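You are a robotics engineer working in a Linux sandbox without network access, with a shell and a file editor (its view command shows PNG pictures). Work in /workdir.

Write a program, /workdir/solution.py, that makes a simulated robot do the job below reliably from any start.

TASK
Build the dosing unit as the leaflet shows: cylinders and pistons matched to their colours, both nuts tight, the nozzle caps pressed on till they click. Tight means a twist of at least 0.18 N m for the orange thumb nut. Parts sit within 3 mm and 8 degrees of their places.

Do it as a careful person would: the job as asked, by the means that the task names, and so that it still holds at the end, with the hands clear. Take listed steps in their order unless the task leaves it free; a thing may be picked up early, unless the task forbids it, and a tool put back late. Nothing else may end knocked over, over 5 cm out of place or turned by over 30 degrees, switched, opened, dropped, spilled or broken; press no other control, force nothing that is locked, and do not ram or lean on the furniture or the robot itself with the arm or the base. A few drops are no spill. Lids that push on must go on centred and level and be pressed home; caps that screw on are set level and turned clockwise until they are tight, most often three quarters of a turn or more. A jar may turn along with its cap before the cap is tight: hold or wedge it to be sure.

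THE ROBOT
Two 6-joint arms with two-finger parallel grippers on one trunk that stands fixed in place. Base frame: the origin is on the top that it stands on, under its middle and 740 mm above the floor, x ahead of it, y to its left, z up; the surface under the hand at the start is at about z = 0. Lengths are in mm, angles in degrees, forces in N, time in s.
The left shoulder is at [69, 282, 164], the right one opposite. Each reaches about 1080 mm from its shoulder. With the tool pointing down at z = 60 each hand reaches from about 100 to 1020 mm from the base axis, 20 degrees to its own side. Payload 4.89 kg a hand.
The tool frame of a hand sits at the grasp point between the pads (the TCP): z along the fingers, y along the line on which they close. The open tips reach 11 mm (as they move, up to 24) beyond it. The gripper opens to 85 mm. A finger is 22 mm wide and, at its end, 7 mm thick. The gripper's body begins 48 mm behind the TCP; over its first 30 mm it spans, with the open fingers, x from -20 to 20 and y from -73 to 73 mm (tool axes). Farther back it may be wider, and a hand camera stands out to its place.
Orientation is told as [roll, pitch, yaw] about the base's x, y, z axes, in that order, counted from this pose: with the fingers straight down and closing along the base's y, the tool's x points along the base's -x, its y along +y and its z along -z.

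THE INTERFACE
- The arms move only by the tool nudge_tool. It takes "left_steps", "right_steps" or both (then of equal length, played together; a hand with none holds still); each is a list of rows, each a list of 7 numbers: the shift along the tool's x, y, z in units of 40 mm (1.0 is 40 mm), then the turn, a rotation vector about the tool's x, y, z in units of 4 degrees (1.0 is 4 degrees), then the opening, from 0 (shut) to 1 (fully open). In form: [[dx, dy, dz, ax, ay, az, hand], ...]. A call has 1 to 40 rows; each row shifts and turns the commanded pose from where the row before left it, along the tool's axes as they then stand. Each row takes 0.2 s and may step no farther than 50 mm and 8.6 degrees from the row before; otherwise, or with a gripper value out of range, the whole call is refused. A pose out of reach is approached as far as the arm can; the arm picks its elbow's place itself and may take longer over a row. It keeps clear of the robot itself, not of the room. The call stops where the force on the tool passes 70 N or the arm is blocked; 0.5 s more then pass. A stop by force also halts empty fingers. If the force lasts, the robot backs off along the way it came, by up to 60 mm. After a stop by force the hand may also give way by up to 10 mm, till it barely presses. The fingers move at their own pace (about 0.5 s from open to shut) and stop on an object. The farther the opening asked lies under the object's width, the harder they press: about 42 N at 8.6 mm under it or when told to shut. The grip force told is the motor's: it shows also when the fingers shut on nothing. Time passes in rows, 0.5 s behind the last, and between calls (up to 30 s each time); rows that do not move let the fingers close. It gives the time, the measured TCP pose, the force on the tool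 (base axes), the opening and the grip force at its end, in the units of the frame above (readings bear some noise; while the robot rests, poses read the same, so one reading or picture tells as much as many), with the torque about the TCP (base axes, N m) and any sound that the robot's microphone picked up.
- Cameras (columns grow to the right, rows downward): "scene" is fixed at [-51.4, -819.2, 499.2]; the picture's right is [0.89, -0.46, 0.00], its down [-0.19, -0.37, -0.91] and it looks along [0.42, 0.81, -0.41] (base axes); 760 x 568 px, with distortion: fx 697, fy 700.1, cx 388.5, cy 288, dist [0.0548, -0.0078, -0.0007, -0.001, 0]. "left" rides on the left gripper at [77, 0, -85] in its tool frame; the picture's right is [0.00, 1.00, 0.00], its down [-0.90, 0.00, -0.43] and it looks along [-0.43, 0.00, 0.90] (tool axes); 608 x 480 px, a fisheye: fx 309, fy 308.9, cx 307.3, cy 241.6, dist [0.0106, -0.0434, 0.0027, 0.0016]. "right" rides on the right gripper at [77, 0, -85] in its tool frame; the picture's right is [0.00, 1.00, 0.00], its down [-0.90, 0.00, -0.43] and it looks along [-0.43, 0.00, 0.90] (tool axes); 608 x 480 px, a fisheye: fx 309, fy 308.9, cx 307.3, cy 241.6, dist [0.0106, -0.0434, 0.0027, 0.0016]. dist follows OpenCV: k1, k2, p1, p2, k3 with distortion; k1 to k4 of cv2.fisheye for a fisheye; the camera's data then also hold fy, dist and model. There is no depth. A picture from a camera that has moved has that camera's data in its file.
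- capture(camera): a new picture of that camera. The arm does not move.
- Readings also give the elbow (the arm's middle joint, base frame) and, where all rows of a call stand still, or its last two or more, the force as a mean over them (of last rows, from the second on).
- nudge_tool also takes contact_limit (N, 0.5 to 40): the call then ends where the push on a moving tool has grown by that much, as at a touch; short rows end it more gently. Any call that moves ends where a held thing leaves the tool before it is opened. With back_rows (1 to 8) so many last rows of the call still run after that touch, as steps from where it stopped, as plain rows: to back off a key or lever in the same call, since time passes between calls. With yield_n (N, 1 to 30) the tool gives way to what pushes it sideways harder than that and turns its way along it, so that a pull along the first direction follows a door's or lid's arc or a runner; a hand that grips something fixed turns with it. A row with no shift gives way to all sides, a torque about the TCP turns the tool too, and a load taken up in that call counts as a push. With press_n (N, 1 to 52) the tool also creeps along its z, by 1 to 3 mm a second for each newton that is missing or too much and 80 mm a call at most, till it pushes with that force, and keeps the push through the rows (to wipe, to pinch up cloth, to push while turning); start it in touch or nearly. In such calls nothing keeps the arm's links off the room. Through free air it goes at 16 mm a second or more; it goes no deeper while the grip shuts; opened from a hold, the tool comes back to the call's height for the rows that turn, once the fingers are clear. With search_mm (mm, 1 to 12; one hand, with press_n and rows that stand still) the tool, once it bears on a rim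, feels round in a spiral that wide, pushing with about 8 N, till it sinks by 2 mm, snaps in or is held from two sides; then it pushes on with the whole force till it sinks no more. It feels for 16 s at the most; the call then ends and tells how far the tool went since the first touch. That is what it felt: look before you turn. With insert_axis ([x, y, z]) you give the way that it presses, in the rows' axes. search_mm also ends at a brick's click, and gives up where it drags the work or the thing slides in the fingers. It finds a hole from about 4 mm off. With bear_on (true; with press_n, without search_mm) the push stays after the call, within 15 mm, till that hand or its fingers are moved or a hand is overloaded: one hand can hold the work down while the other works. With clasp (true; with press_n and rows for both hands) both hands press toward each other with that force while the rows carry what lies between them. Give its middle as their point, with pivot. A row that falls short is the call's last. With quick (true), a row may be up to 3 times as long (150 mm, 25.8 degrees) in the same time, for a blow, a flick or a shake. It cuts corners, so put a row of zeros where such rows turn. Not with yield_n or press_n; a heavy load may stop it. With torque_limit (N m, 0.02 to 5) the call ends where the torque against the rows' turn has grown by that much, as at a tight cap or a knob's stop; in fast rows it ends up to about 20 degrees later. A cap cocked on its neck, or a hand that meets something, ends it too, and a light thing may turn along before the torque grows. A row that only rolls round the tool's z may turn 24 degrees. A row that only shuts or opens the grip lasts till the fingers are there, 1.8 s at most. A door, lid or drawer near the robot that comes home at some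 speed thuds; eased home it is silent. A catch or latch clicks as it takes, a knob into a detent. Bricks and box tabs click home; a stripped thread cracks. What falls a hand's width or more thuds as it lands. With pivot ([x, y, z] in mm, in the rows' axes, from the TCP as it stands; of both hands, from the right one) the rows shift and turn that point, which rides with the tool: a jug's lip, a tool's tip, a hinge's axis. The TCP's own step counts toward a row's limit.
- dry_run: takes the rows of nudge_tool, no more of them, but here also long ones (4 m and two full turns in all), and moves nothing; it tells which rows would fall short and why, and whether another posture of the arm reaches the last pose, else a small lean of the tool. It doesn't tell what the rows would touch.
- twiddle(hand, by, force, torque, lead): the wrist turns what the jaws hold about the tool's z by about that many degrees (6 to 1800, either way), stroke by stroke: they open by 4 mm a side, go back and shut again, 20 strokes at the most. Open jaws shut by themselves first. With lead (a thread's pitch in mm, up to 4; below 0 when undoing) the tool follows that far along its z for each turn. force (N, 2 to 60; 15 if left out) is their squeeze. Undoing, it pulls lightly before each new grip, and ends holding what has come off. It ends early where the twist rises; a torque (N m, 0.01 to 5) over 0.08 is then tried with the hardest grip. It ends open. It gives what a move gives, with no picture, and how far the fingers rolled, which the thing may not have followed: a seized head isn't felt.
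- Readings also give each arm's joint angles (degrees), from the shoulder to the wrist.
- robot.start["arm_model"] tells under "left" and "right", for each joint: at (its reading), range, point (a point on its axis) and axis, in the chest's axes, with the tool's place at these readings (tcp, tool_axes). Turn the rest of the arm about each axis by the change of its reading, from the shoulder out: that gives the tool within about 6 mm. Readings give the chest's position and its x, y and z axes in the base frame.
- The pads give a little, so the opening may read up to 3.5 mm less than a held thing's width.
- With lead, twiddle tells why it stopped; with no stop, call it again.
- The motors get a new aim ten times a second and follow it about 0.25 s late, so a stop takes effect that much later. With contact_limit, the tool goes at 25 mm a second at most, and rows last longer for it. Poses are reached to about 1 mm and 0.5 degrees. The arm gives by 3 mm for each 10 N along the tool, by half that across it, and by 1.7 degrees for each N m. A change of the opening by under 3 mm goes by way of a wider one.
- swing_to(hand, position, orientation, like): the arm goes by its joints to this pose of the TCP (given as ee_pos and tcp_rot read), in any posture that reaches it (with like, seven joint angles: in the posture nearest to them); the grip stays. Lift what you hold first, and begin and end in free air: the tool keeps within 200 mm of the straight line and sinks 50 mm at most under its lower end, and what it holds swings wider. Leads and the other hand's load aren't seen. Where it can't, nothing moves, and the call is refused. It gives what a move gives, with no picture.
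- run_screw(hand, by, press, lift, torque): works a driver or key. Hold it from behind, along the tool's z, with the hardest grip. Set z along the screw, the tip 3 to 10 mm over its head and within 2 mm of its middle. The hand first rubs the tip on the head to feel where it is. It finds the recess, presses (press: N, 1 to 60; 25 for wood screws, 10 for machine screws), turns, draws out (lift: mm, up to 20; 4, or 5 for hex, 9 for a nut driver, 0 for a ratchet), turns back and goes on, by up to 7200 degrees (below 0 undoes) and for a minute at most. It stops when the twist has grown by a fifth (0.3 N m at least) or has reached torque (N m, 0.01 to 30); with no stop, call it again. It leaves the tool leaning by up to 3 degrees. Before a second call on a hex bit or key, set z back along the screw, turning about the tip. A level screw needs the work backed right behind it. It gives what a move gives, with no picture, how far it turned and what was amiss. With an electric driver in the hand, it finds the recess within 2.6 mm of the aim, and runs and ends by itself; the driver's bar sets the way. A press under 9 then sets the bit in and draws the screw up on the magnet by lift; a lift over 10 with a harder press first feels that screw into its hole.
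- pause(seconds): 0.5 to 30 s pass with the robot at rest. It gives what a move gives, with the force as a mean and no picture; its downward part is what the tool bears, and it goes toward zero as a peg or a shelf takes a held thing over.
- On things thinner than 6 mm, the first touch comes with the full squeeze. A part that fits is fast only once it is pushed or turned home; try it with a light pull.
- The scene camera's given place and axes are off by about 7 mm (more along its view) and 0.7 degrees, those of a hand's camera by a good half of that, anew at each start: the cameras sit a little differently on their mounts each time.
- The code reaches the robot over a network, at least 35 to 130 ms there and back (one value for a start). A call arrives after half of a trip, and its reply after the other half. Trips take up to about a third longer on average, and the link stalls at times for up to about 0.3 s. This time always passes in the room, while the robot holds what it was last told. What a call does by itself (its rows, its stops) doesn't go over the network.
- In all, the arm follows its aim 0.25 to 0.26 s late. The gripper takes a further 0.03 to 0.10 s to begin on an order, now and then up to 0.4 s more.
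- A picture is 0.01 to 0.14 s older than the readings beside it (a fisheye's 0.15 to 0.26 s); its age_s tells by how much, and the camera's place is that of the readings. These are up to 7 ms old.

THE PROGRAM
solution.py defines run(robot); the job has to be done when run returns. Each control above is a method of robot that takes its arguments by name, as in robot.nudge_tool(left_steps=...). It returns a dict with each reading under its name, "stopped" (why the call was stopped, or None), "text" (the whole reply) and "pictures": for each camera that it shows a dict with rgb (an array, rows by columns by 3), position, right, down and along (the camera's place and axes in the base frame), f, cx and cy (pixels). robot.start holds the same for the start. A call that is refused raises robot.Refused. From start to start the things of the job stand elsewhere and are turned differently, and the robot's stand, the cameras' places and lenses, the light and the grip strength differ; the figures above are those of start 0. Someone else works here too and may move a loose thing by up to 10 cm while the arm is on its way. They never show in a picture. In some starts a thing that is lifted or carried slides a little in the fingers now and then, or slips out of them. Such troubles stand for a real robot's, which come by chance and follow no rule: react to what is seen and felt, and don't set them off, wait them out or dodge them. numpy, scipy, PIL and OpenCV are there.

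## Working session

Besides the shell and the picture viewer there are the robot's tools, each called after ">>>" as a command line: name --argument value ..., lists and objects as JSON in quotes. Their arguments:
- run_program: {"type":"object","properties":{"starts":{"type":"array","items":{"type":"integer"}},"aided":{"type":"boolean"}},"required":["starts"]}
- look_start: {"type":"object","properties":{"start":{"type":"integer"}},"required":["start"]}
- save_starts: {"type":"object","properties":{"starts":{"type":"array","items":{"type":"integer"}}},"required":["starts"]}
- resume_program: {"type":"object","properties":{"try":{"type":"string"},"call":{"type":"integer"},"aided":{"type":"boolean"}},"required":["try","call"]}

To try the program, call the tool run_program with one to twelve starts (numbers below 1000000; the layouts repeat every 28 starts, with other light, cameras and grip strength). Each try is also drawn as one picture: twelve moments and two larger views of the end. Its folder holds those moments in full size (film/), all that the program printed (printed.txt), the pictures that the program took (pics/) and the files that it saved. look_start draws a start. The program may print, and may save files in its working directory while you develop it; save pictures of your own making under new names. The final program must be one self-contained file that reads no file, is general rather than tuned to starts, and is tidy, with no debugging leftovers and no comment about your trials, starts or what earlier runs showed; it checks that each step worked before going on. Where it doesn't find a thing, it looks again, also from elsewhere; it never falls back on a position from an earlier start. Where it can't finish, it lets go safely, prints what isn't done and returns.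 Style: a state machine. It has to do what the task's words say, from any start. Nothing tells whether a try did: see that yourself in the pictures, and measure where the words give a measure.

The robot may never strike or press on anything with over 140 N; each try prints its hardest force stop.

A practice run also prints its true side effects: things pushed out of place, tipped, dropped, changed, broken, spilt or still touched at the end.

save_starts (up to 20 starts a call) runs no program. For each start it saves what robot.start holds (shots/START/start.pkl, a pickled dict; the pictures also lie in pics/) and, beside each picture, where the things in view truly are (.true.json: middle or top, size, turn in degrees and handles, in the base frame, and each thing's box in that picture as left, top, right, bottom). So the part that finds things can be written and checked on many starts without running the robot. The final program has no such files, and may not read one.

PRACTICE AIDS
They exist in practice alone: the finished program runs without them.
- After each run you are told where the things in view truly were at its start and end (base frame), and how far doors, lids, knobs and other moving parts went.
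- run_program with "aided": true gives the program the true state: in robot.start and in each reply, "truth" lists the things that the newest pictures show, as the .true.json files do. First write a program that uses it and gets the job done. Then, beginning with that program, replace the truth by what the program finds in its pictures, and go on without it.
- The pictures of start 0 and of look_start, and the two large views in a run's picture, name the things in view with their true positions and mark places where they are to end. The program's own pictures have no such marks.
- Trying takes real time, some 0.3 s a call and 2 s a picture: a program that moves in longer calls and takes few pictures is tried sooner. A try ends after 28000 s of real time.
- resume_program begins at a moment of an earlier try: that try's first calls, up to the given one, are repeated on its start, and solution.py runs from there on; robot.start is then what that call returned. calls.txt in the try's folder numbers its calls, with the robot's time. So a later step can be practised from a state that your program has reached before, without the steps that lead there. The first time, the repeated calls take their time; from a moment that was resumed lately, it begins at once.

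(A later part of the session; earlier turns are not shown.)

```bash
cd /workdir && cat src/m7_planning.py && cat t_e7.py
```

```text
# ---------------------------------------------------------------- keeping clear

LEAST_CLEARANCE, AMPLE = 1.2, 20.0
HOVER = 50.0  # how far above a grip the hand waits and looks
SIDES = {'left': 'right', 'right': 'left'}  # each with the other
TRUNK_SOLIDS = Solids(TRUNK)
FOOT_GUARDS = np.array([[ARM_FOOT[0], y, 62, 101] for y in (ARM_FOOT[1], -ARM_FOOT[1])])  # the robot lets no finger in here


def sphere_gap(first, second):
    return (norm(first[:, None, :3] - second[None, :, :3]) - first[:, 3, None] - second[:, 3]).min()


def guarded(fingers, body):
    """A hand's spheres with the margin that the robot keeps round the fingers."""
    return np.r_[fingers[::5] + [0, 0, 0, 13], body]


def arm_spheres(side, joints):
    hand = guarded(finger_spheres(FULL_GAP), HAND_BODY)
    return np.r_[link_spheres(side, joints), carry_spheres(tool_pose(side, joints), hand)]


class Room:
    """All that one arm has to keep clear of, with the other arm at some joint angles."""

    def __init__(self, side, solids, other_joints):
        self.side, self.solids, self.other = side, Solids(solids), arm_spheres(SIDES[side], other_joints)

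    def clearance(self, tool, gap, load=None):
        """How freely the arm stands with its tool here; load is what it holds, as spheres in the tool's frame."""
        joints = solve_joints(self.side, tool)
        if joints is None:
            return -np.inf
        fingers, body = carry_spheres(tool, finger_spheres(round(gap))), carry_spheres(tool, HAND_BODY)
        links = link_spheres(self.side, joints)
        heights = [(spheres[:, 2] - spheres[:, 3]).min() for spheres in (fingers, body, links)]
        least = min(AMPLE, 8 * (heights[0] - 0.7), heights[1] - 10, heights[2] - 15)
        for spheres, reserve in ((fingers, 0), (body, 3), (links[6:], 8)):
            if least > 0:
                least = min(least, self.solids.clearance(spheres, AMPLE + reserve) - reserve)
        if load is not None:
            load = carry_spheres(tool, load)
            least = min(least, self.solids.clearance(load), (load[:, 2] - load[:, 3]).min(), sphere_gap(load, links[:14]))
        return min(least, 3 * self.leeway(fingers, body, links)) if least > 0 or load is not None else least

    def leeway(self, fingers, body, links):
        """How far the arm is from where the robot would stop it to keep clear of itself."""
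        hand = guarded(fingers, body)
        return min(TRUNK_SOLIDS.clearance(hand), sphere_gap(fingers, FOOT_GUARDS),
                   sphere_gap(hand, links[:14]) - 13, sphere_gap(hand, links[14:19]) - 25,
                   sphere_gap(links[22:], links[:10]) - 18, sphere_gap(np.r_[hand, links[6:]], self.other) - 26)

    def shaft(self, tool, gap):
        """The least clearance on the way down to a tool pose."""
        least = AMPLE
        for height in (0, 12, 28, HOVER + 10):
            if least > 0:
                least = min(least, self.clearance(shifted(tool, Z * height), gap))
        return least

    def route(self, start, goal, gap, load=None):
        """Joint angles by way of which the arm gets freely from one tool pose to another; None if there are none."""
        first, last = (solve_joints(self.side, tool, slack=4) for tool in (start, goal))
        if first is None or last is None:
            return None
        ends = [(tool[:3, 3], max(-30, self.clearance(tool, gap, load))) for tool in (start, goal)]

        def is_free(one, other):
            count = 2 + int(np.abs(other - one) @ [0.8, 0.8, 0.6, 0.35, 0.3, 0.15])
            for share in sorted(np.arange(1, count + 1) / count, key=lambda share: (share * 7.3) % 1):
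                tool = tool_pose(self.side, one + share * (other - one))
                needed = min(AMPLE - 5, *(room - 1 + 0.1 * norm(tool[:3, 3] - place) for place, room in ends))
                if self.clearance(tool, gap, load) < needed:
                    return False
            return True

        def detours():
            yield []
            for height in (110, 150, 200, 260, 330, 400):
                raised = [solve_joints(self.side, shifted(tool, Z * max(0, height - tool[2, 3]))) for tool in (start, goal)]
                if all(joints is not None for joints in raised):
                    yield raised
            random = np.random.default_rng(0)
            for _ in range(150):
                raised = [solve_joints(self.side, shifted(tool, Z * random.uniform(0, 200) + random.normal(0, 25, 3)))
                          for tool in (start, goal)]
                middle = first + random.uniform(0.2, 0.8) * (last - first) + random.normal([0, -10, -10, 0, 0, 0], 20)
                if all(joints is not None for joints in raised):
                    yield [raised[0], middle.clip(JOINT_LOW + 1, JOINT_HIGH - 1), raised[1]]

        for detour in detours():
            stations = [first, *detour, last]
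            if all(is_free(*pair) for pair in zip(stations, stations[1:])):
                return stations
        return None


# ---------------------------------------------------------------- choosing a grip

# A hold: the tool's axes and the gripped point in the part's frame, and how far the pads reach past
# that point. With aside, the point lies that far beside their middle; without, they reach past it downward.
Hold = collections.namedtuple('Hold', 'axes point width depth aside cost')
Seat = collectionsSeat = collections.namedtuple('Seat', 'mouth home drop push')
Target = collections.namedtuple('Target', 'frame mouth drop push')
Plan = collections.namedtuple('Plan', 'cost part side park hold turn pick_gap target place_gap lift')

PAD = lattice(np.linspace(-11, 11, 45), [0], np.linspace(-36, 0, 73))


def slant_axes(slant):
    """The axes of a tool that grips across a part's z and comes at this angle to it."""
    return rotation(-Y * slant) @ np.diag([1.0, -1, -1])


def side_holds(height, width, depth, slants=None, cost=0, aside=None):
    """Holds across a round part at this height; each slant is taken with the camera on either side."""
    slants = [0, *range(15, 80, 10), 90, *range(105, 170, 10), 180] if slants is None else slants
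    return [Hold(slant_axes(slant), Z * height, width, depth, aside, cost)
            for slant in sorted({*slants, *(-slant for slant in slants if slant < 180)}, key=abs)]


HOLDS = {CYLINDER: side_holds(47, 29.8, 10) + side_holds(47, 29.8, 6, (45, 55, 65), 4, 0)
         + side_holds(20, 29.8, 10, (125, 135, 145, 180), 2),
         PISTON: side_holds(56, 21.8, 8) + side_holds(55, 21.8, 4.5, (35, 45, 55, 65), 4, 0),
         NUT: side_holds(11.5, 28, 7.5) + side_holds(12, 28, 3, (35, 45, 55), 1, 0),
         CAP: side_holds(8, 16, 5.8), NOZZLE: side_holds(42, 16, 6.3),
         BAR: [Hold(rotation(Z * 90) @ slant_axes(slant), np.array([0, y, 4]), 26, 7, None, abs(y) / 8)
               for y in (0, 27, -27, 48, -48) for slant in (0, 20, -20)]}

# Holds that get a nozzle out of a corner: by its needle, its stub, an end or the top of its body, or lengthwise.
RESCUE_HOLDS = [*side_holds(21, 4, 5.5, [90], 4), *side_holds(18, 4, 5.5, (75, 105), 4),
                *side_holds(14, 4, 5.5, (45, 60, 120, 135), 5), *side_holds(7, 4, 5.5, (75, 90, 105), 7),
                *side_holds(63.5, 7.8, 6.3, (75, 90), 6), *side_holds(65, 7.8, 6.3, [105], 7),
                *(hold for height in (29, 33, 37, 52) for depth, cost in ((6.3, 2), (2.3, 10))
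                  for hold in side_holds(height, 16, depth, [90], cost)),
                *(Hold(np.transpose([-Y * sign, Z * sign, -X]), Z * 42, 16, -4.6, aside, 10)
                  for sign in (1, -1) for aside in (0, 5, -5))]

# The height of a part's lower end# The height of a part's lower end where it meets its place and when it is home, how far above
# that it may be let go, and the hardest push (N) on its way in.
SEATS = {CYLINDER: Seat(PLATE_TOP, 12, 4, 15), PISTON: Seat(68, 22, 12, 12), BAR: Seat(STUD_TOP, POST_TOP, 0, 18),
         NUT: Seat(STUD_TOP, 95, 0, 8), NOZZLE: Seat(RAIL_TOP, 32, 15, 14), CAP: Seat(91, 82.3, 0, 18)}


def turns(shape, rolls=(0,)):
    """The turns of a part's frame that leave the part as it is; the bar may also be rolled a little."""
    if shape is not BAR:
        return [pose(axes=rotation(Z * spin)) for spin in range(0, 360, 15)]
    return [pose(Z * shape.key_height, rotation(Z * spin) @ rotation(Y * roll)) @ pose(-Z * shape.key_height)
            for spin in (0, 180) for roll in rolls]


def grip_pose(frame, hold):
    """The tool's pose for a hold on the part in this frame."""
    axes, point = frame[:3, :3] @ hold.axes, carry(frame, hold.point)
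    on_pad = np.array([hold.aside or 0, 0, -hold.depth])
    if hold.aside is None:
        heights = PAD @ axes[2]
        misses = np.abs(heights - heights.min() - max(1, min(hold.depth, point[2] - 1.8)))
        on_pad = PAD[misses < misses.min() + 0.6].mean(0)
    return pose(point - axes @ (on_pad + Z * finger_reach(hold.width)), axes)


def lean(axes):
    """A cost for a tool that does not point down; inf if it can't work so."""
    if axes[2, 2] > -0.3 or abs(axes[2, 1]) > 0.3:
        return np.inf
    return (angle_between(axes[:, 2], -Z) / 20) ** 2 + 40 * abs(axes[2, 1])


def strain(side, tool, failures):
    """A cost for joints near their ends and for a pose like one that has failed; inf if out of reach."""
    joints = solve_joints(side, tool)
    if joints is None:
        return np.inf
    ends = np.minimum(joints - JOINT_LOW, JOINT_HIGH - joints)
    alike = [norm(tool[:2, 3] - failed[:2, 3]) < 25 and apart(tool, failed)[1] < 8 for arm, failed in failures if arm == side]
    return abs(joints[5]) / 200 + np.maximum(0, 20 - ends).sum() / 10 + 2 * len(alike) + 25 * sum(alike)


def freest(room, options, width, margins, failures, limit):
    """Of some options (cost, tool, ...), the one where open fingers work best, as (cost, gap, tool, ...)."""
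    best = None
    options = [(cost + strain(room.side, tool, failures) + (margins[0] - margin) ** 2 / 2, width + 2 * margin, tool, *rest)
               for cost, tool, *rest in options if cost < limit for margin in margins]
    for cost, gap, tool, *rest in sorted(options, key=lambda option: option[0]):
        if cost + 0.3 > limit:
            break
        clearance = room.shaft(tool, gap)
        cost += max(0, 8 - clearance) ** 2 / 4
        if clearance > LEAST_CLEARANCE and cost < limit:
            limit, best = cost, (cost, gap, tool, *rest)
    return best


def plan_move(part, source, targets, holds, rooms, limit):
    """The best way to take a part from a frame to one of some targets; None if none costs less than limit.

    rooms holds (cost, park, room) for each arm and each place where the other arm may wait.
    """
    sources = [(turn, source @ turn) for turn in turns(part.shape, (0, 8, -8))]
    targets = [target._replace(frame=target.frame @ turn) for target in targets for turn in turns(part.shape)]
    options = []
    for hold in holds:
        picks = [(lean(frame[:3, :3] @ hold.axes), turn, frame) for turn, frame in sources]
        places = [(lean(target.frame[:3, :3] @ hold.axes), target) for target in targets]
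        least = [min(option[0] for option in group) for group in (picks, places)]
        options += [(cost + hold.cost, least, park, room, hold, picks, places) for cost, park, room in rooms]
    best = None
    for cost, least, park, room, hold, picks, places in sorted(options, key=lambda option: option[0] + sum(option[1])):
        if cost + sum(least) + 1 > limit:
            break
        picks = [(leaning, grip_pose(frame, hold), turn) for leaning, turn, frame in picks if leaning < limit]
        pick = freest(room, picks, hold.width, (7, 4, 2.5), part.failures, limit - cost - least[1])
        if pick is None:
            continue
        pick_cost, pick_gap, tool, turn = pick
        held = inverse(source @ turn) @ tool
        places = [(leaning + lift / 3, shifted(target.frame @ held, Z * lift), target, lift)
                  for leaning, target in places for lift in np.arange(0, target.drop + 1, 3.0)]
        place = freest(room, places, hold.width, (4, 2.5), part.failures, limit - cost - pick_cost)
        if place is not None:
            place_cost, place_gap, _, target, lift = place
            limit = cost + pick_cost + place_cost
            best = Plan(limit, part, room.side, park, hold, turn, pick_gap, target, place_gap, lift)
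    return best


def staging_targets(shape, spot):
    """The ways to put a part down at a spot of the mat."""
    if shape is BAR:
        return [Target(level_frame(*spot, 0, yaw), 0, 0, 4) for yaw in (0, 45, 90, 135)]
    ways = [(turn, shape.lying) for turn in range(0, 360, 90)] + [(0, 90)] * (shape is not NOZZLE)
    frames = [resting_frame(shape, np.r_[spot, shape.rest_height(slanted(*way))], *way) for way in ways]
    return [Target(frame, frame[2, 3], 9 if shape is CAP else 3 * (frame[2, 2] < 0.5), 4) for frame in frames]


PARKS = [np.array([-36.0, -22, 100, 78, 90, -6]), np.array([-85.0, -15, 93, 78, 90, -6])]
EASY, HARD = 12.0, 35.0  # costs of a plan


def parts_of_unit(base, slots):
    """All parts with their seats, in the leaflet's order."""
    places = ([(shape, colour, 0, slot * PITCH) for shape in (CYLINDER, PISTON) for colour, slot in slots.items()]
              + [(BAR, DARK, 0, 0)] + [(NUT, ORANGE, 0, y) for y in (POST_Y, -POST_Y)]
              + [(shape, colour, RAIL_X, slot * PITCH) for shape, colour in ((NOZZLE, GREY), (CAP, PURPLE)) for slot in (0, 1, -1)])
    return [Part(shape, colour, seat=base @ pose((x, y, SEATS[shape].home))) for shape, colour, x, y in places]


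def make_plan(world, parts):
    """Of some parts, the one that is best brought to its seat next, and how; else one to put down elsewhere first."""
    def move(part, source, targets, limit):
        """The best move to one of some targets, or to the seat if there are none."""
        seat, holds = SEATS[part.shape], HOLDS[part.shape]
        if targets and part.shape is NOZZLE:
            holds = holds + RESCUE_HOLDS
        if not targets and part.shape is NUT:
            holds = holds[:1]
        rooms = [(6 * number + norm(source[:3, 3] - carry(MIRROR[side], ARM_FOOT)) / 200, park, Room(side, world.solids(part), park))
                 for side in SIDES for number, park in enumerate(PARKS)]
        return plan_move(part, source, targets or [Target(part.seat, seat.mouth, seat.drop, seat.push)], holds, rooms, limit)

    best = None
    for part in parts:
        ready = not part.cramped and (part.shape is BAR or is_steady(part.shape, part.rise))
        if ready and (best is None or best.cost > EASY):
            best = move(part, part.frame, [], best.cost - 2 if best else 2 * HARD) or best
    for part in parts if best is None or best.cost > HARD else ():
        targets, nearer = [target for spot in world.free_spots(part) for target in staging_targets(part.shape, spot)], []
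        for _ in range(1 if best else 2):  # first the targets that are one move from the seat, then those that are two
            nearer = [target for target in targets if move(part, target.frame, nearer, HARD - 10)]
            staging = nearer and move(part, part.frame, nearer, best.cost - 20 if best else 3 * HARD)
            if staging:
                return staging
    return best
import t_w
from t_r import *
job,w,V=t_w.world('021_start2805')
p=[p for p in w.parts if p.shape is NOZZLE and p.frame is not None and p.axis[2]>.5][0]; print(p.key,p.axis); p.cramped=True
print([(s[0][:3,3].round().tolist(),s[1].round().tolist()) for s in w.strangers if norm(s[0][:2,3]-p.key[:2])<120])
holds(w,p,HOLDS[NOZZLE][:11])
show(make_plan(w,[p]))
```

```bash
cd /workdir && cat src/m5_world.py src/m6_arm.py; cat t_r.py t_w.py
```

```text
# ---------------------------------------------------------------- what stands on the table

ORIGIN = np.eye(4)
TRUNK = [pillar(ORIGIN, 0, 0, 0, 52, 50), box(ORIGIN, (-36, -36, 40), (36, 36, 86)),
         box(ORIGIN, (-125, -28, 76), (71, 28, 102)), pillar(pose((-5, 0, 90), rotation(-Y * 14)), 0, 0, 0, 900, 24),
         *(pillar(ORIGIN, ARM_FOOT[0], y, 0, top, radius) for y in (ARM_FOOT[1], -ARM_FOOT[1])
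           for top, radius in ((25, 77), (235, 63)))]
LEAFLET_WIDTH, LEAFLET_HEIGHT, LEAFLET_LEAN = 420.0, 265.0, 28.0


def base_solids(frame):
    """The plate with its tabs and their screws, the rail and the posts."""
    return [box(frame, (-88, -115, 0), (32, 115, PLATE_TOP)), box(frame, (-40, -136.5, 0), (-16, 136.5, 4)),
            *(pillar(frame, -28, y, 0, 7, 4.5) for y in (-127, 127)), box(frame, (-78, -96, PLATE_TOP), (-58, 96, RAIL_TOP)),
            *(pillar(frame, 0, y, 0, top, radius) for y in (-POST_Y, POST_Y)
              for top, radius in ((POST_TOP, 7), (STUD_TOP, 3.2)))]


def rest_solids(bar):
    """The rest on which the bar lies at first."""
    return [box(bar, (-6, -80, -12), (6, 80, -6)), *(box(bar, (-23, y - 7, -12), (23, y + 7, 0)) for y in (-75, 75))]


class MatMap:
    """Where the views see the mat past a point: nothing can stand there."""

    STEP = 3.0

    def __init__(self, views):
        self.views = views
        self.xs, self.ys = np.arange(90, 850, self.STEP), np.arange(-760, 620, self.STEP)
        self.cells = lattice(self.xs, self.ys, [0.0]).reshape(len(self.xs), len(self.ys), 3)
        self.free, self.seen = self.look(self.cells)

    def look(self, points):
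        free, seen = np.zeros((2, *points.shape[:-1]), int)
        for view in self.views:
            labels = view.labels_at(points)
            good = (labels != HIDDEN) & (unit(view.origin - points)[..., 2] > 0.5)
            free += good & (labels == MAT)
            seen += good
        return free > seen // 5, seen > 0

    def wall(self):
        """The x at which the table ends."""
        ends = np.where(ndimage.binary_opening(self.free, iterations=2), self.cells[..., 0], 0).max(0)
        return np.percentile(ends[np.abs(self.ys) < 450], 80)

    def leaflet(self, base):
        """The frame at the middle of the leaflet's foot, somewhere behind the base; None if there is none."""
        inside = lattice([5, 15, 40], np.linspace(-205, 205, 22), [0])
        outside = np.r_[lattice([-12, -4], np.linspace(-205, 205, 22), [0]), lattice([5, 20, 40], [-226, -216, 216, 226], [0])]
        best = 0.55, None
        places = carry(base, lattice(np.arange(45, 200, 3.0), np.arange(-150, 151, 6.0), [0]))
        for yaw in np.arange(-15, 15.1, 1.0):
            axes = base[:3, :3] @ rotation(Z * yaw)
            shares = []
            for points in (outside, inside):
                index = (places[:, None] + points @ axes.T - self.cells[0, 0]) / self.STEP + 0.5
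                shares.append(self.free[index[..., 0].astype(int).clip(0, len(self.xs) - 1),
                                        index[..., 1].astype(int).clip(0, len(self.ys) - 1)].mean(1))
            marks = shares[0] - shares[1]
            if marks.max() > best[0]:
                best = marks.max(), pose(places[marks.argmax()], axes)
        return best[1]

    def strangers(self, known):
        """Boxes round whatever else covers the mat, about as high as it is."""
        covered = self.seen & ~self.free
        cells, in_sight = self.cells[covered], False
        for view in self.views:
            ways = cells - view.origin
            good = (view.labels_at(cells) != HIDDEN) & (unit(ways)[:, 2] < -0.5)
            in_sight = in_sight | (good & (known.cast(view.origin, unit(ways)) > norm(ways)))
        covered[covered] = in_sight & (known.nearest(cells + 4 * Z) > 11)
        patches, count = ndimage.label(ndimage.binary_opening(covered, np.ones((4, 4))))
        solids = []
        for number in range(1, count + 1):
            cells = self.cells[patches == number]
            middle, size, yaw = cv2.minAreaRect(cells[:, :2].astype(np.float32))
            heights = np.arange(20, 290, 5.0)
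            sample = cells[::1 + len(cells) // 150]
            filled = 1 - self.look(sample + heights[:, None, None] * Z)[0].mean(1)
            half = np.array(size) / 2 + self.STEP
            top = min(heights[np.argmax(np.r_[filled[:-1] < 0.7, True])], 5 * half.min())
            solids.append(box(level_frame(*middle, 0, yaw), (*-half, 0), (*half, top)))
        return solids


class World:
    """All that is known of the table: the base, the parts, and things to keep clear of."""

    def __init__(self, base, views):
        self.base, self.parts, self.fixtures, self.strangers = base, [], list(TRUNK), []
        self.mat = MatMap(views)
        self.wall = self.mat.wall()
        self.screens = self.props = None  # the fixtures; and those of them that a part may lean on
        self.fix(base_solids(base) + [box(ORIGIN, (self.wall, -2000, 0), (2000, 2000, 2000))])
        leaflet = self.mat.leaflet(base)
        if leaflet is not None:
            half, slope = LEAFLET_WIDTH / 2 + 5, LEAFLET_HEIGHT / np.cos(np.radians(LEAFLET_LEAN))
            self.fix([box(leaflet @ pose(-X, rotation(Y * LEAFLET_LEAN)), (0, -half, 0), (90, half, slope + 8)),
                      box(leaflet, (15, -half, 0), (260, half, 12))])
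        mark, frame = search_slab(RACK, 0, views, self.wall)
        if mark > GOOD_MATCH:
            rack = Part(RACK, DARK, frame)
            refine(rack, witnesses(views, rack.summit, self.screens), self.screens)
            self.fix(rack.solids)

    def fix(self, solids):
        """Notes solids that stay where they are."""
        self.fixtures += solids
        self.screens, self.props = Solids(self.fixtures), Solids(self.fixtures[len(TRUNK):])

    def known(self, without=None):
        return Solids(self.fixtures + [solid for part in self.loose if part is not without for solid in part.solids])

    @property
    def loose(self):
        return [part for part in self.parts if not part.seated]

    def add_strangers(self):
        self.strangers = self.mat.strangers(Solids(self.fixtures + [solid for part in self.loose for solid in self.shadow(part)]))

    @staticmethod
    def shadow(part):
        """A part's solids, with the mat that it may hide."""
        if part.frame is None:
            return []
        if part.shape is BAR:
            return [box(part.frame, (-20, -BAR.half_length, -15), (20, BAR.half_length, 8))]
        return [pillar(ORIGIN, x, y, 0, z, radius) for x, y, z, radius in carry_spheres(part.frame, part.shape.spheres)]

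    def floor_at(self, point):
        """The height of what a part at this place would rest on."""
        return PLATE_TOP if self.props.distances(np.array([[*point[:2], PLATE_TOP - 4]])).min() < -2 else 0.0

    def has_room(self, point):
        """Whether a loose part may lie with its key point here."""
        return (point[0] > -90 and abs(point[1]) < 560 and self.screens.distances(point[None]).min() > 3)

    def is_cramped(self, point):
        """Whether the cylinders will leave the fingers no room at this place."""
        row = [solid for part in self.parts if part.shape is CYLINDER for solid in CYLINDER.solids(part.seat)]
        return Solids(row).nearest(point[None])[0] < 30

    def solids(self, without=None):
        others = [solid for part in self.loose for solid in (part.bumps if part is without else part.solids)]
        return self.fixtures + self.strangers + others

    def put(self, part, frame):
        """Notes where a part has been found; it may have passed for a stranger till now."""
        part.frame = frame
        self.strangers = [solid for solid in self.strangers
                          if solid[1][:2].max() > 50 or Solids([solid]).clearance(carry_spheres(frame, part.shape.spheres)) > 0]

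    def free_spots(self, part):
        """A few places on the mat where there is room to put a part down and take it up again."""
        spots = self.mat.cells[::5, ::5][self.mat.free[::5, ::5]]
        spots = spots[(spots[:, 0] > 180) & (spots[:, 0] < 540) & (np.abs(spots[:, 1]) < 340)]
        room = Solids(self.solids(part)).nearest(spots + 5 * Z)
        merits, chosen = np.minimum(room, 110) - 0.1 * np.abs(spots[:, 1]), []
        while len(chosen) < 3 and room[merits.argmax()] > 45 and merits.max() > 0:
            chosen.append(spots[merits.argmax(), :2])
            merits[norm(spots[:, :2] - chosen[-1]) < 150] = 0
        return chosen


# ---------------------------------------------------------------- moving an arm

ROW_SHIFT, ROW_TURN, ROWS_PER_CALL, FULL_GAP = 44.0, 8.0, 40, 85.0


class Setback(Exception):
    """A step did not go as it should."""


def between(start, end, share):
    turn = rotation_vector(start[:3, :3].T @ end[:3, :3])
    return pose(start[:3, 3] + share * (end[:3, 3] - start[:3, 3]), start[:3, :3] @ rotation(share * turn))


def apart(first, second):
    """The shift and the turn between two poses."""
    step = inverse(first) @ second
    return norm(step[:3, 3]), norm(rotation_vector(step[:3, :3]))


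def paced(way):
    """Poses along way(share), one to a row, that start and end gently."""
    shares = np.linspace(0, 1, 25)
    fine = [way(share) for share in shares]
    rows = np.cumsum([0] + [max(np.divide(apart(*pair), (ROW_SHIFT, ROW_TURN))) + 1e-6 for pair in zip(fine, fine[1:])])
    ramp = np.arange(1, 2 + int(rows[-1] + 4))
    pace = np.minimum(np.minimum(ramp, ramp[::-1]), 4)
    return [way(share) for share in np.interp(np.cumsum(pace) / pace.sum() * rows[-1], rows, shares)]


class Arm:
    """One arm with its gripper and its camera."""

    def __init__(self, robot, side, readings):
        self.robot, self.side, self.readings = robot, side, readings
        self.eye = Eye()
        self.opening = 1.0
        self.aim = self.tool  # where the last move was to end

    @property
    def tool(self):
        turn = Rotation.from_euler('xyz', self.readings[self.side + '_tcp_rot'], degrees=True)
        return pose(self.readings[self.side + '_ee_pos'], turn.as_matrix() @ TOOL_DOWN)

    @property
    def gap(self):
        return self.readings[self.side + '_finger_gap']

    @property
    def heard(self):
        return str(self.readings.get('heard', ''))

    def call(self, control, **arguments):
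        """Uses one of the robot's controls; tells why it was stopped, or None."""
        try:
            reply = getattr(self.robot, control)(**arguments)
        except self.robot.Refused as refusal:
            raise Setback(f'the {self.side} arm refused a move: {refusal}') from refusal
        self.readings.update(reply)
        self.aim = self.tool
        return reply['stopped']

    def play(self, poses, **options):
        """Leads the tool through some poses; tells why it was stopped, or None.

        The joints stick and slip, so each move takes out only half of the error that the last one left.
        """
        steps = [inverse(before) @ after for before, after in zip([between(self.aim, self.tool, 0.5)] + poses, poses)]
        rows = [np.r_[step[:3, 3] / 40, rotation_vector(step[:3, :3]) / 4, self.opening].tolist() for step in steps]
        for first in range(0, len(rows), ROWS_PER_CALL):
            stopped = self.call('nudge_tool', **{self.side + '_steps': rows[first:first + ROWS_PER_CALL]}, **options)
            if stopped:
                return stopped
        if apart(self.tool, poses[-1])[0] < 4:
            self.aim = poses[-1]
        return None

    def glide(self, poses):
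        """Plays poses that lie in free air."""
        stopped = self.play(poses + poses[-1:])
        if stopped or apart(self.tool, poses[-1])[0] > 12:
            raise Setback(f'the {self.side} arm did not get through: {stopped or "it fell short"}')

    def line_to(self, goal):
        start = self.aim
        self.glide(paced(lambda share: between(start, goal, share)))

    def sweep(self, stations):
        """Goes by the joints from one set of joint angles to the next."""
        poses = []
        for start, end in zip(stations, stations[1:]):
            if np.abs(end - start).max() > 0.1:
                poses += paced(lambda share: tool_pose(self.side, start + share * (end - start)))
        if poses:
            self.glide(poses)

    def rise(self, height):
        """Goes straight up by this much, or as far as the arm can."""
        start = self.aim
        poses = paced(lambda share: shifted(start, Z * share * height))
        stopped = self.play(poses + poses[-1:])
        if stopped:
            raise Setback(f'the {self.side} arm was stopped on its way up: {stopped}')

    def swing(self, goal):
        """Goes by the joints straight to a tool pose, high over the table."""
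        stations = [solve_joints(self.side, tool, slack=4) for tool in (self.tool, goal)]
        if any(joints is None for joints in stations):
            raise Setback(f'a pose is out of the {self.side} arm\'s reach')
        self.sweep(stations)

    def settle(self, goal, tolerance, point=np.zeros(3)):
        """Takes out what is left of the error in the tool's pose, judged at a point that rides with it."""
        for _ in range(3):
            if norm(carry(self.tool, point) - carry(goal, point)) < tolerance and apart(self.tool, goal)[1] < tolerance:
                break
            self.glide([goal])

    def feel_down(self, depths, push):
        """Lowers the tool to these depths, one to a row; tells whether something stopped it."""
        return self.play([shifted(self.aim, -Z * depth) for depth in depths], contact_limit=push) is not None

    def open_to(self, gap):
        self.opening = float(np.clip(gap / FULL_GAP, 0, 1))
        self.play([between(self.aim, self.tool, 0.5)])

    def look(self):
        picture = self.robot.capture(camera=self.side)['pictures'][self.side]
        return View(self.eye, picture, self.tool, self.gap)

    def look_from(self, goal):
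        self.swing(goal)
        return self.look()
import t_w,S,sys,json,pickle,os,glob
from S import *
def state(run,call=10**9):
    "the world as it was at a picture of a run"
    f=f'/tmp/w_{run}.pkl'
    if not os.path.exists(f):
        job,w,V=t_w.world(run); w.mat.views=None
        pickle.dump((w.base,w.fixtures,w.strangers,w.wall,w.mat,[(p.colour,p.seat) for p in w.parts]),open(f,'wb'))
    w=World.__new__(World); w.base,w.fixtures,w.strangers,w.wall,w.mat,cs=pickle.load(open(f,'rb'))
    w.parts=parts_of_unit(w.base,{YELLOW:-1,GREEN:0,RED:1})
    m=[m for m in map(json.loads,open(f'runs/{run}/meta.jsonl')) if m['call']<=call and 'parts' in m][-1]
    for p,(fr,s),(c,seat) in zip(w.parts,m['parts'],cs):
        p.frame=None if fr is None else np.array(fr); p.colour,p.seat=c,seat
        p.seated=s or (fr is not None and norm(p.frame[:3,3]-seat[:3,3])<3)
        if p.seated: w.fixtures+=p.solids
    w.fix([]); return w,m
def show(p):
    if p is None: return print('   no plan')
    h=p.hold; print('  ',p.part,p.side,f'c{p.cost:.0f} slant',round(np.degrees(np.arctan2(h.axes[2,0],-h.axes[2,2]))),'w',h.width,'d',h.depth,f'g{p.pick_gap-h.width:.0f}/{p.place_gap-h.width:.0f} lift {p.lift} to',p.target.frame[:3,3],p.target.frame[:3,2])
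def why(room,tool,gap):
    j=solve_joints(room.side,tool)
    if j is None: return 'reach'
    f,b=carry_spheres(tool,finger_spheres(round(gap))),carry_spheres(tool,HAND_BODY); l=link_spheres(room.side,j); hand=guarded(f,b)
    h=[(s[:,2]-s[:,3]).min() for s in (f,b,l)]
    d=dict(fz=8*(h[0]-.7),bz=h[1]-10,lz=h[2]-15,f=room.solids.clearance(f),b=room.solids.clearance(b,23)-3,l=room.solids.clearance(l[6:],28)-8,trunk=3*TRUNK_SOLIDS.clearance(hand),foot=3*sphere_gap(f,FOOT_GUARDS),up=3*(sphere_gap(hand,l[:14])-13),fore=3*(sphere_gap(hand,l[14:19])-25),wr=3*(sphere_gap(l[22:],l[:10])-18),other=3*(sphere_gap(np.r_[hand,l[6:]],room.other)-26))
    return {k:round(float(v),1) for k,v in d.items() if v<8}
def holds(w,p,H,park=0):
    for h in H:
        for side in SIDES:
            room=Room(side,w.solids(p),PARKS[park]); o=[]
            for t in turns(p.shape):
                T=grip_pose(p.frame@t,h)
                if np.isfinite(lean(T[:3,:3])): o.append((room.shaft(T,h.width+5)-lean(T[:3,:3])/3,T))
            if o:
                c,T=max(o,key=lambda x:x[0]); print(side,'slant',round(np.degrees(np.arctan2(h.axes[2,0],-h.axes[2,2]))),'at',h.point[2],'d',h.depth,round(room.shaft(T,h.width+5),1),why(room,T,h.width+5))
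import S,sys,pickle,os
from S import *
import dv
from util import save,label
def world(run):
    V,U=dv.survey(S,run); found=U['right']; lg=S.log; S.log=lambda *a:None
    job=Job.__new__(Job); job.hunches=[]; job.examined=[]
    w=job.world=World(found[0],V); w.parts=parts_of_unit(*found); job.take_stock(V,w.parts)
    for part in w.parts:
        if part.shape is BAR and part.frame is not None and part.frame[2,3]>BAR_REST/2: w.fix(rest_solids(part.frame))
    w.add_strangers(); S.log=lg
    return job,w,V
def top(w,path):
    xs,ys=np.arange(860,-100,-1.5),np.arange(700,-800,-1.5); g=lattice(xs,ys,[0.]); im=np.zeros((len(g),3))+40
    for z in (3,10,20,35,60,90,130,180):
        for so,c in ((w.fixtures,(1,1,1)),(w.strangers,(1.5,.4,.4)),([s for p in w.parts for s in p.solids],(1.5,1.3,0))):
            for s in so:
                near=np.flatnonzero(norm(g[:,:2]-s[0][:2,3])<norm(s[1])+1)
                im[near[Solids([s]).distances(g[near]+z*Z)[0]<0]]=np.array(c)*(90+z*.8)
    save(path,np.clip(im,0,255).reshape(len(xs),len(ys),3).astype(np.uint8))
if __name__=='__main__':
    job,w,V=world(sys.argv[1]); top(w,'v/w.png')
    for s in w.strangers: print(s[0][:3,3].round(),s[1].round())
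    print(w.wall)
```

```bash
cd /workdir && cat src/m4_finding.py
```

```text
# ---------------------------------------------------------------- finding parts in pictures

BULK = OTHER  # grey that belongs to something too broad to be a nozzle
SLIGHT_MATCH, FAINT_MATCH, GOOD_MATCH, CLEAR_MATCH, SURE_MATCH = 0.2, 0.35, 0.5, 0.74, 0.88
USUAL_SHARE, USUAL_GRAIN = 0.7, 0.45  # of a part's outline: how much shows as edges, and how well it follows them
VERBOSE = False  # DEV


def agreement(colour):
    """How well each label seen (columns) bears out each label expected (rows)."""
    table = np.full((12, 10), -0.8)
    table[PAINT, [GREY, DARK, BULK, MAT]] = -0.3, 0.0, -0.3, -1
    table[GREY, [GREY, DARK, BULK, MAT]] = 1, 0.4, 0, -0.8
    table[DARK, [GREY, DARK, BULK]] = 0.5, 1, 0.5
    table[OUTSIDE] = 0.3
    table[OUTSIDE, MAT] = 1
    if colour == GREY:
        table[OUTSIDE, GREY] = -0.3
    else:
        table[[PAINT, GREY, DARK, OUTSIDE], colour] = 1, 0, 0, -1
    table[:, HIDDEN] = 0
    return table


def mark_grain(view, low):
    """Gives a view its edges, as complex numbers of twice their angle, and how thickly they lie in some low pixels."""
    right, down = (cv2.Sobel(view.image, cv2.CV_32F, *order) / 8 for order in ((1, 0), (0, 1)))
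    doubled = ((right + 1j * down) ** 2).sum(2)
    strength = np.clip(np.sqrt(np.abs(doubled) / (cv2.blur(view.image.mean(2), (5, 5)) + 5)) / 0.9 - 0.2, 0, 1)
    view.grain = ndimage.gaussian_filter(strength * doubled / (np.abs(doubled) + 1e-6), 0.8)
    plain = view.grain * (low & ~ndimage.binary_dilation(~np.isin(view.labels, (MAT, GREY, DARK)), iterations=3))
    view.busy = ndimage.gaussian_filter(np.abs(plain), 5) - np.abs(ndimage.gaussian_filter(plain, 5))


def mark_slim(view, known):
    """Gives a view labels for finding grey parts: known solids are hidden, and broad grey areas are bulk."""
    shape = view.labels.shape
    pixels = np.dstack(np.mgrid[0.5:shape[0]:2, 0.5:shape[1]:2][::-1])
    rays = view.rays(pixels)
    depths = known.cast(view.origin, rays.reshape(-1, 3)).reshape(pixels.shape[:2])
    taken, low = (cv2.dilate(cv2.resize(mask.astype(np.uint8), shape[::-1]), np.ones((size, size))) > 0
                  for mask, size in ((depths < 1e4, 3), (np.abs(view.origin[2] + depths * rays[..., 2] - PLATE_TOP) < 1, 9)))
    mark_grain(view, low)
    mat = (view.labels == MAT).astype(np.float32)
    weights = cv2.blur(mat, (41, 41))[..., None] + 1e-3
    contrast = np.log((view.image + 2) / (cv2.blur(view.image * mat[..., None], (41, 41)) / weights + 2))
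    steel = (mat > 0) & (contrast[..., 0] - contrast[..., 2] + 0.3 * contrast[..., 1].clip(0) > 0.11)
    labels = np.where(steel, GREY, view.labels)
    grey = np.isin(labels, (GREY, DARK)) & ~taken
    pixels_per_mm = cv2.resize(view.focal[0] / norm(view.at_height(pixels[::4, ::4], 12) - view.origin), shape[::-1])
    view.girth = cv2.distanceTransform(grey.astype(np.uint8), cv2.DIST_L2, 5) / pixels_per_mm
    bulk = cv2.distanceTransform((view.girth < 13).astype(np.uint8), cv2.DIST_L2, 5) / pixels_per_mm < 14
    view.slim = np.where(taken, HIDDEN, np.where(grey & bulk, BULK, labels))


def match(shape, colour, view, keys, axes):
    """How well a view shows a shape with its key point and axis at each of some guesses, up to 1."""
    toward = unit(view.origin - keys)
    rise = (toward * axes).sum(1)
    which = np.rint(np.degrees(np.arccos(np.clip(rise, -1, 1))) / 10).astype(int)
    front = unit(toward - rise[:, None] * axes + 1e-6)
    facing = np.stack([front, np.cross(axes, front), axes], 1)
    points, expected, discs = (column[which] for column in shape.portraits)
    seen = view.labels_at(keys[:, None] + points @ facing, view.slim if colour == GREY else None)
    marks, shown = agreement(colour)[expected, seen], seen != HIDDEN

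    def mean(chosen):
        return (marks * chosen).sum(1) / np.maximum((shown & chosen).sum(1), 0.6 * chosen.sum(1) + 0.01)

    weakest = inside = mean(discs >= 0)
    for disc in shape.telling:
        weakest = np.where((discs == disc).sum(1) > 5, np.minimum(weakest, mean(discs == disc)), weakest)
    result = 0.3 * inside + 0.35 * weakest + 0.35 * mean(discs < 0)
    blind = np.clip(2 - 2.3 * shown.mean(1), 0, 1) * (colour == GREY)  # in front of a known solid only edges tell
    if blind.any():
        some = blind > 0
        points, tangents = (column[which[some]] @ facing[some] for column in shape.sketches)
        edges = np.minimum(along_grain(view, keys[some, None] + points, tangents) / USUAL_GRAIN, 1.1)
        result[some] += blind[some] * (edges - result[some])
    return result


def along_grain(view, points, tangents):
    """How well each of some outlines runs along a view's edges."""
    pixels = view.project(points)
    ways = unit(view.project(points + 0.1 * tangents) - pixels) @ [-1j, -1]
    columns, rows = np.rint(pixels).astype(int).clip(0, np.array(view.labels.shape[::-1]) - 1).transpose(2, 0, 1)
    return (view.grain[rows, columns] * ways ** 2).real.mean(1)


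def witnesses(views, point, screens, most=5):
    """The nearest views that show a point, each from another place."""
    found = []
    for view in sorted(views, key=lambda view: norm(view.origin - point)):
        if (len(found) < most and unit(view.origin - point)[2] > 0.4
                and all(norm(view.origin - other.origin) > 20 for other in found)
                and (view.labels_at(circle(point, Z, 10, 6)[0]) != HIDDEN).all()
                and not screens.hide(point, view.origin)):
            found.append(view)
    return found


def joint_match(shape, colour, views, keys, axes):
    marks = np.sort([match(shape, colour, view, keys, axes) for view in views], axis=0)
    return marks[max(0, len(views) - 3):].mean(0)


def seeds(view, colour):
    """Pixels where a part of this colour may be."""
    if colour == GREY:
        mask = (view.slim != BULK) & (view.girth > 3) & (view.girth == ndimage.maximum_filter(view.girth, 11))
        mask |= (view.busy > 0.42) & (view.busy == ndimage.maximum_filter(view.busy, 15))
        least = 1
    else:
        mask, least = view.labels == colour, 15
    _, _, stats, middles = cv2.connectedComponentsWithStats((mask & ~view.fingers).astype(np.uint8))
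    return middles[1:][stats[1:, cv2.CC_STAT_AREA] >= least]


def slanted(turn, rise):
    turn, rise = np.radians(np.broadcast_arrays(turn, rise))
    return np.stack([np.cos(turn) * np.cos(rise), np.sin(turn) * np.cos(rise), np.sin(rise)], -1)


def attitudes(shape):
    """The ways that a shape may rest, as turn and rise of its axis: lying, on either end, leaning."""
    ways = [lattice(np.arange(0, 360, 7.5 if shape is NOZZLE else 15), [shape.lying])]
    if shape is not NOZZLE:
        ways.append([[0, 90], [0, -90]])
    if shape.length > 30:
        ways.append(lattice(np.arange(0, 360, 30.0), [-65, -40, -20, 25, 45, 65]))
    return np.concatenate(ways)


def is_steady(shape, rise):
    return np.isin(rise, (90, -90, shape.lying))


def odds(shape, rise):
    """What is added to the match for the way that a shape rests: upright is likely, leaning is not."""
    return np.where(rise == 90, 0.08, np.where(is_steady(shape, rise), 0, -0.1))


def guesses_at(shape, colour, view, pixel, views, world):
    """A few guesses at a part near a pixel, each resting in another way, as (match, frame)."""
    ways = np.repeat(attitudes(shape), 3, axis=0)
    axes = slanted(*ways.T)
    floor = world.floor_at(view.at_height(pixel, PLATE_TOP + shape.radius))
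    heights = shape.rest_height(axes) + floor * is_steady(shape, ways[:, 1])
    keys = view.at_height(pixel, heights[:, None])
    keys += unit((keys - view.origin) * [1, 1, 0]) * np.resize([0, 0.35, 0.8], len(keys))[:, None] * shape.radius
    bias = odds(shape, ways[:, 1])
    marks = match(shape, colour, view, keys, axes) + bias
    leaders = []
    for index in np.argsort(-marks):
        key, (turn, rise) = keys[index], ways[index]
        if marks[index] < 0.15 or len(leaders) == 4:
            break
        if all(axes[index] @ axes[other] < 0.85 or ways[other, 1] != rise == shape.lying for other in leaders) and world.has_room(key):
            if is_steady(shape, rise) or world.props.clearance(carry_spheres(resting_frame(shape, key, turn, rise), shape.spheres)) < 5:
                leaders.append(index)
    random, found = np.random.default_rng(0), []
    for index in leaders:
        key, (turn, rise) = keys[index], ways[index]
        shown = witnesses(views, key + shape.radius * Z, world.screens)
        if not shown or joint_match(shape, colour, shown, key[None], axes[index, None])[0] < 0.05:
            continue
        floor = key[2] - shape.rest_height(axes[index])
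        for spread in (3, 2.5, 1.8, 1.2, 0.7):
            noise = spread * random.normal(size=(60, 4))
            noise[0] = 0
            turns, rises = turn + 3 * noise[:, 2], rise + 3 * noise[:, 3] * ~is_steady(shape, rise)
            trials = np.c_[key[:2] + noise[:, :2], floor + shape.rest_height(slanted(turns, rises))]
            trial_marks = joint_match(shape, colour, shown, trials, slanted(turns, rises)) + bias[index]
            pick = trial_marks.argmax()
            key, turn, rise = trials[pick], turns[pick], rises[pick]
            if spread < 2 and trial_marks[pick] < max([GOOD_MATCH] + [mark for mark, _ in found]) - 0.2:
                break
        else:
            if world.has_room(key):
                found.append((trial_marks[pick], resting_frame(shape, key, turn, rise)))
    return found


def resting_frame(shape, key, turn, rise):
    axis = slanted(turn, rise)
    return axial_frame(key - axis * shape.key_height, axis)


def search(shape, colour, views, world):
    """All places where the views show such a part, best first, as (match, frame); the edges count toward the match."""
    guesses, found = [], []
    if colour == GREY:
        for view in views:
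            mark_slim(view, world.known())
    for view in views:
        for pixel in seeds(view, colour):
            ray = view.rays(pixel)
            beside = [mark * is_steady(shape, lead.rise) for mark, lead in guesses
                      if norm(np.cross(lead.key - view.origin, ray)) < shape.radius + 2]
            if ray[2] > -0.45 or np.count_nonzero(beside) > 7 or max(beside, default=0) > SURE_MATCH:
                continue
            if world.has_room(view.at_height(pixel, shape.radius)) or shape.length > 30:
                guesses += [(mark, Part(shape, colour, frame)) for mark, frame in guesses_at(shape, colour, view, pixel, views, world)
                            if mark > GOOD_MATCH]
    for _, lead in sorted(guesses, key=lambda guess: -guess[0]):
        if len(found) < 30 and all(norm(lead.frame[:3, 3] - frame[:3, 3]) > 4 for _, frame in found):
            shown = witnesses(views, lead.summit, world.screens)
            found += [(rate(lead, shown, world.screens), lead.frame)] if shown else []
    return sorted(found, key=lambda lead: -lead[0])


def search_slab(slab, floor, views, wall):
    """The match and frame of the likeliest place of a slab: a dark block with the mat along its sides."""
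    xs, ys = np.arange(-40, wall - 40, 3.0), np.arange(-600, 600, 3.0)
    cells = lattice(xs, ys, [floor + slab.length - 2])
    dark, mat, count = np.zeros((3, len(cells)), np.float32)
    for view in views:
        sombre = np.isin(view.labels, (GREY, DARK)) & (view.image.max(2) < 115)
        seen = view.labels_at(cells, np.where(sombre, DARK, np.where(view.labels == DARK, GREY, view.labels)))
        good = (seen != HIDDEN) & (norm(cells[:, :2] - view.origin[:2]) < 0.9 * view.origin[2])
        dark += good & (seen == DARK)
        mat += good & (seen == MAT)
        count += good
    dark, mat = ((votes / np.maximum(count, 1)).reshape(len(xs), len(ys)) for votes in (dark, mat))
    grid, best = 3.0 * np.mgrid[-43:44, -43:44].transpose(1, 2, 0), (-1, None)
    for yaw in np.arange(-90, 90, 2.5):
        side, along = (np.abs(grid @ rotation(Z * yaw)[:2, :2]) - (slab.radius, slab.half_length)).transpose(2, 0, 1)
        inside = (side < -1) & (along < 0)
        beside = (side > 4) & (side < 10) & (along < 0)
        ends = (side < 0) & (along > 3) & (along < 12)
        marks = (cv2.filter2D(dark, -1, 0.65 * inside / inside.sum() - 0.2 * ends / ends.sum())
                 + cv2.filter2D(mat, -1, 0.35 * beside / beside.sum() - 0.5 * inside / inside.sum()))
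        if marks.max() > best[0]:
            best = marks.max(), level_frame(*cells[marks.argmax(), :2], floor, yaw)
    return best


def search_bar(views, world):
    """Places where the bar may lie, on its rest or on the mat, best first, as (match, frame)."""
    found = []
    for floor in (BAR_REST, 0):
        mark, frame = search_slab(BAR, floor, views, world.wall)
        lead = Part(BAR, DARK, frame)
        share = refine(lead, witnesses(views, lead.summit, world.screens), world.screens)
        log('      bar lead', floor, round(mark, 2), round(share, 2), lead.key)  # DEV
        found.append((mark + share - USUAL_SHARE, lead.frame))
    return sorted(found, key=lambda lead: -lead[0])


def outline_among(shape, others):
    """An outline of a shape that leaves out what other solids or the fingers hide."""
    def outline(view, frame):
        points, tangents = shape.outline(view, frame)
        ways = carry(frame, points) - view.origin
        shown = (others.cast(view.origin, unit(ways)) > norm(ways) - 1) & (view.labels_at(view.origin + ways) != HIDDEN)
        return points[shown], tangents[shown]

    return outline


def refine(part, views, others, reaches=(4, 2, 1.5)):
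    """Fits a part's frame to the edges in some views; gives the share of its outline that was found."""
    shape, key, turn, rise = part.shape, part.key, bearing(part.axis), part.rise
    if isinstance(shape, Slab):
        old, doubt = part.frame, [5, 5, 2, 3, 1, 0.3]

        def locate(numbers):
            return old @ pose(numbers[:3], rotation(numbers[[4, 5, 3]]))
    else:
        floor = key[2] - shape.rest_height(part.axis)
        doubt = [5, 5, 10, 0.001 if is_steady(shape, rise) else 8]

        def locate(numbers):
            way = turn + numbers[2], rise + numbers[3] * ~is_steady(shape, rise)
            return resting_frame(shape, np.r_[key[:2] + numbers[:2], floor + shape.rest_height(slanted(*way))], *way)

    numbers, share = fit_edges(views, outline_among(shape, others), locate, np.zeros(len(doubt)), doubt, reaches)
    part.frame = locate(numbers)
    return share


def rate(part, views, others, reaches=(4, 2, 1.5)):
    """Fits a round part to the edges in some views; gives its match there, to which the edges count."""
    share = refine(part, views, others, reaches)
    mark = joint_match(part.shape, part.colour, views, part.key[None], part.axis[None])[0] + odds(part.shape, part.rise)
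    log('      rate', part, round(mark, 2), round(share, 2), part.key, part.axis) if VERBOSE else None  # DEV
    return mark + share - USUAL_SHARE


def recheck(part, views, world):
    """Corrects a loose part's frame by close views; tells whether the part is there."""
    shape, colour, others = part.shape, part.colour, world.known(part)
    if shape is BAR:
        return refine(part, views, others, (8, 4, 2, 1.5)) > 0.4
    if colour == GREY:
        for view in views:
            mark_slim(view, others)
    best = rate(part, views, others, (6, 3, 1.5))
    log('recheck', part, round(best, 2), part.key, part.axis)  # DEV
    if best < SURE_MATCH or shape.length < 30:
        for _, frame in guesses_at(shape, colour, views[0], views[0].project(part.key), views, world):
            rival = Part(shape, colour, frame)
            mark = rate(rival, views, others, (6, 3, 1.5))
            if mark > max(best + 0.02, CLEAR_MATCH):
                log('   other', round(mark, 2), rival.key, rival.axis)  # DEV
                best, part.frame = mark, rival.frame
    return best > (FAINT_MATCH if part.doubtful else SLIGHT_MATCH)


def sight_shift(part, frame, shifts, views, others):
    """About which of some shifts fits a part's frame to some views; and the share of its outline that is then found."""
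    shape, outline = part.shape, outline_among(part.shape, others)
    marks = [sharpness(views, outline, shifted(frame, shift)) for shift in shifts] - 0.003 * norm(shifts)
    if part.painted:
        keys = carry(frame, Z * shape.key_height) + shifts
        marks += 0.5 * joint_match(shape, part.colour, views, keys, np.tile(frame[:3, 2], (len(keys), 1)))
    return fit_edges(views, outline, lambda by: shifted(frame, by), shifts[marks.argmax()], [0.4, 0.4, 1.5], (3, 1.5))


def sight_slide(part, frame, ways, view, others):
    """How a held part has slid along one of some ways; None if it has not. Its distance from the camera counts little."""
    slide, share = sight_shift(part, frame, np.concatenate([ways * length for length in range(-8, 23)]), [view], others)
    ray = unit(carry(view.tool, 15 * Z) - view.origin)
    log('   hold', part, slide, round(share, 2), round(norm(slide - 0.8 * (slide @ ray) * ray), 1)) if norm(slide - 0.8 * (slide @ ray) * ray) > 1.5 or share < 0.5 else None  # DEV
    return slide if share > 0.45 and norm(slide - 0.8 * (slide @ ray) * ray) > 1.8 else None


def sight_in_seat(part, views, world):
    """How high above its seat the views show a part; None if it is not there."""
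    shape = part.shape
    heights = np.arange(0, min(20, SEATS[shape].mouth - SEATS[shape].home) + 1)
    shift, share = sight_shift(part, part.seat, heights[:, None] * Z, views, world.known(part))
    band = circle(carry(part.seat, shift + Z * shape.key_height), Z, 0.9 * shape.radius)[0]
    painted = any(np.mean(view.labels_at(band) == part.colour) > 0.2 for view in views)
    log('   seat', part, 'shift', shift, 'share', round(share, 2), painted)  # DEV
    return shift[2] if (painted and share > 0.5 if part.painted else share > 0.58) else None
```

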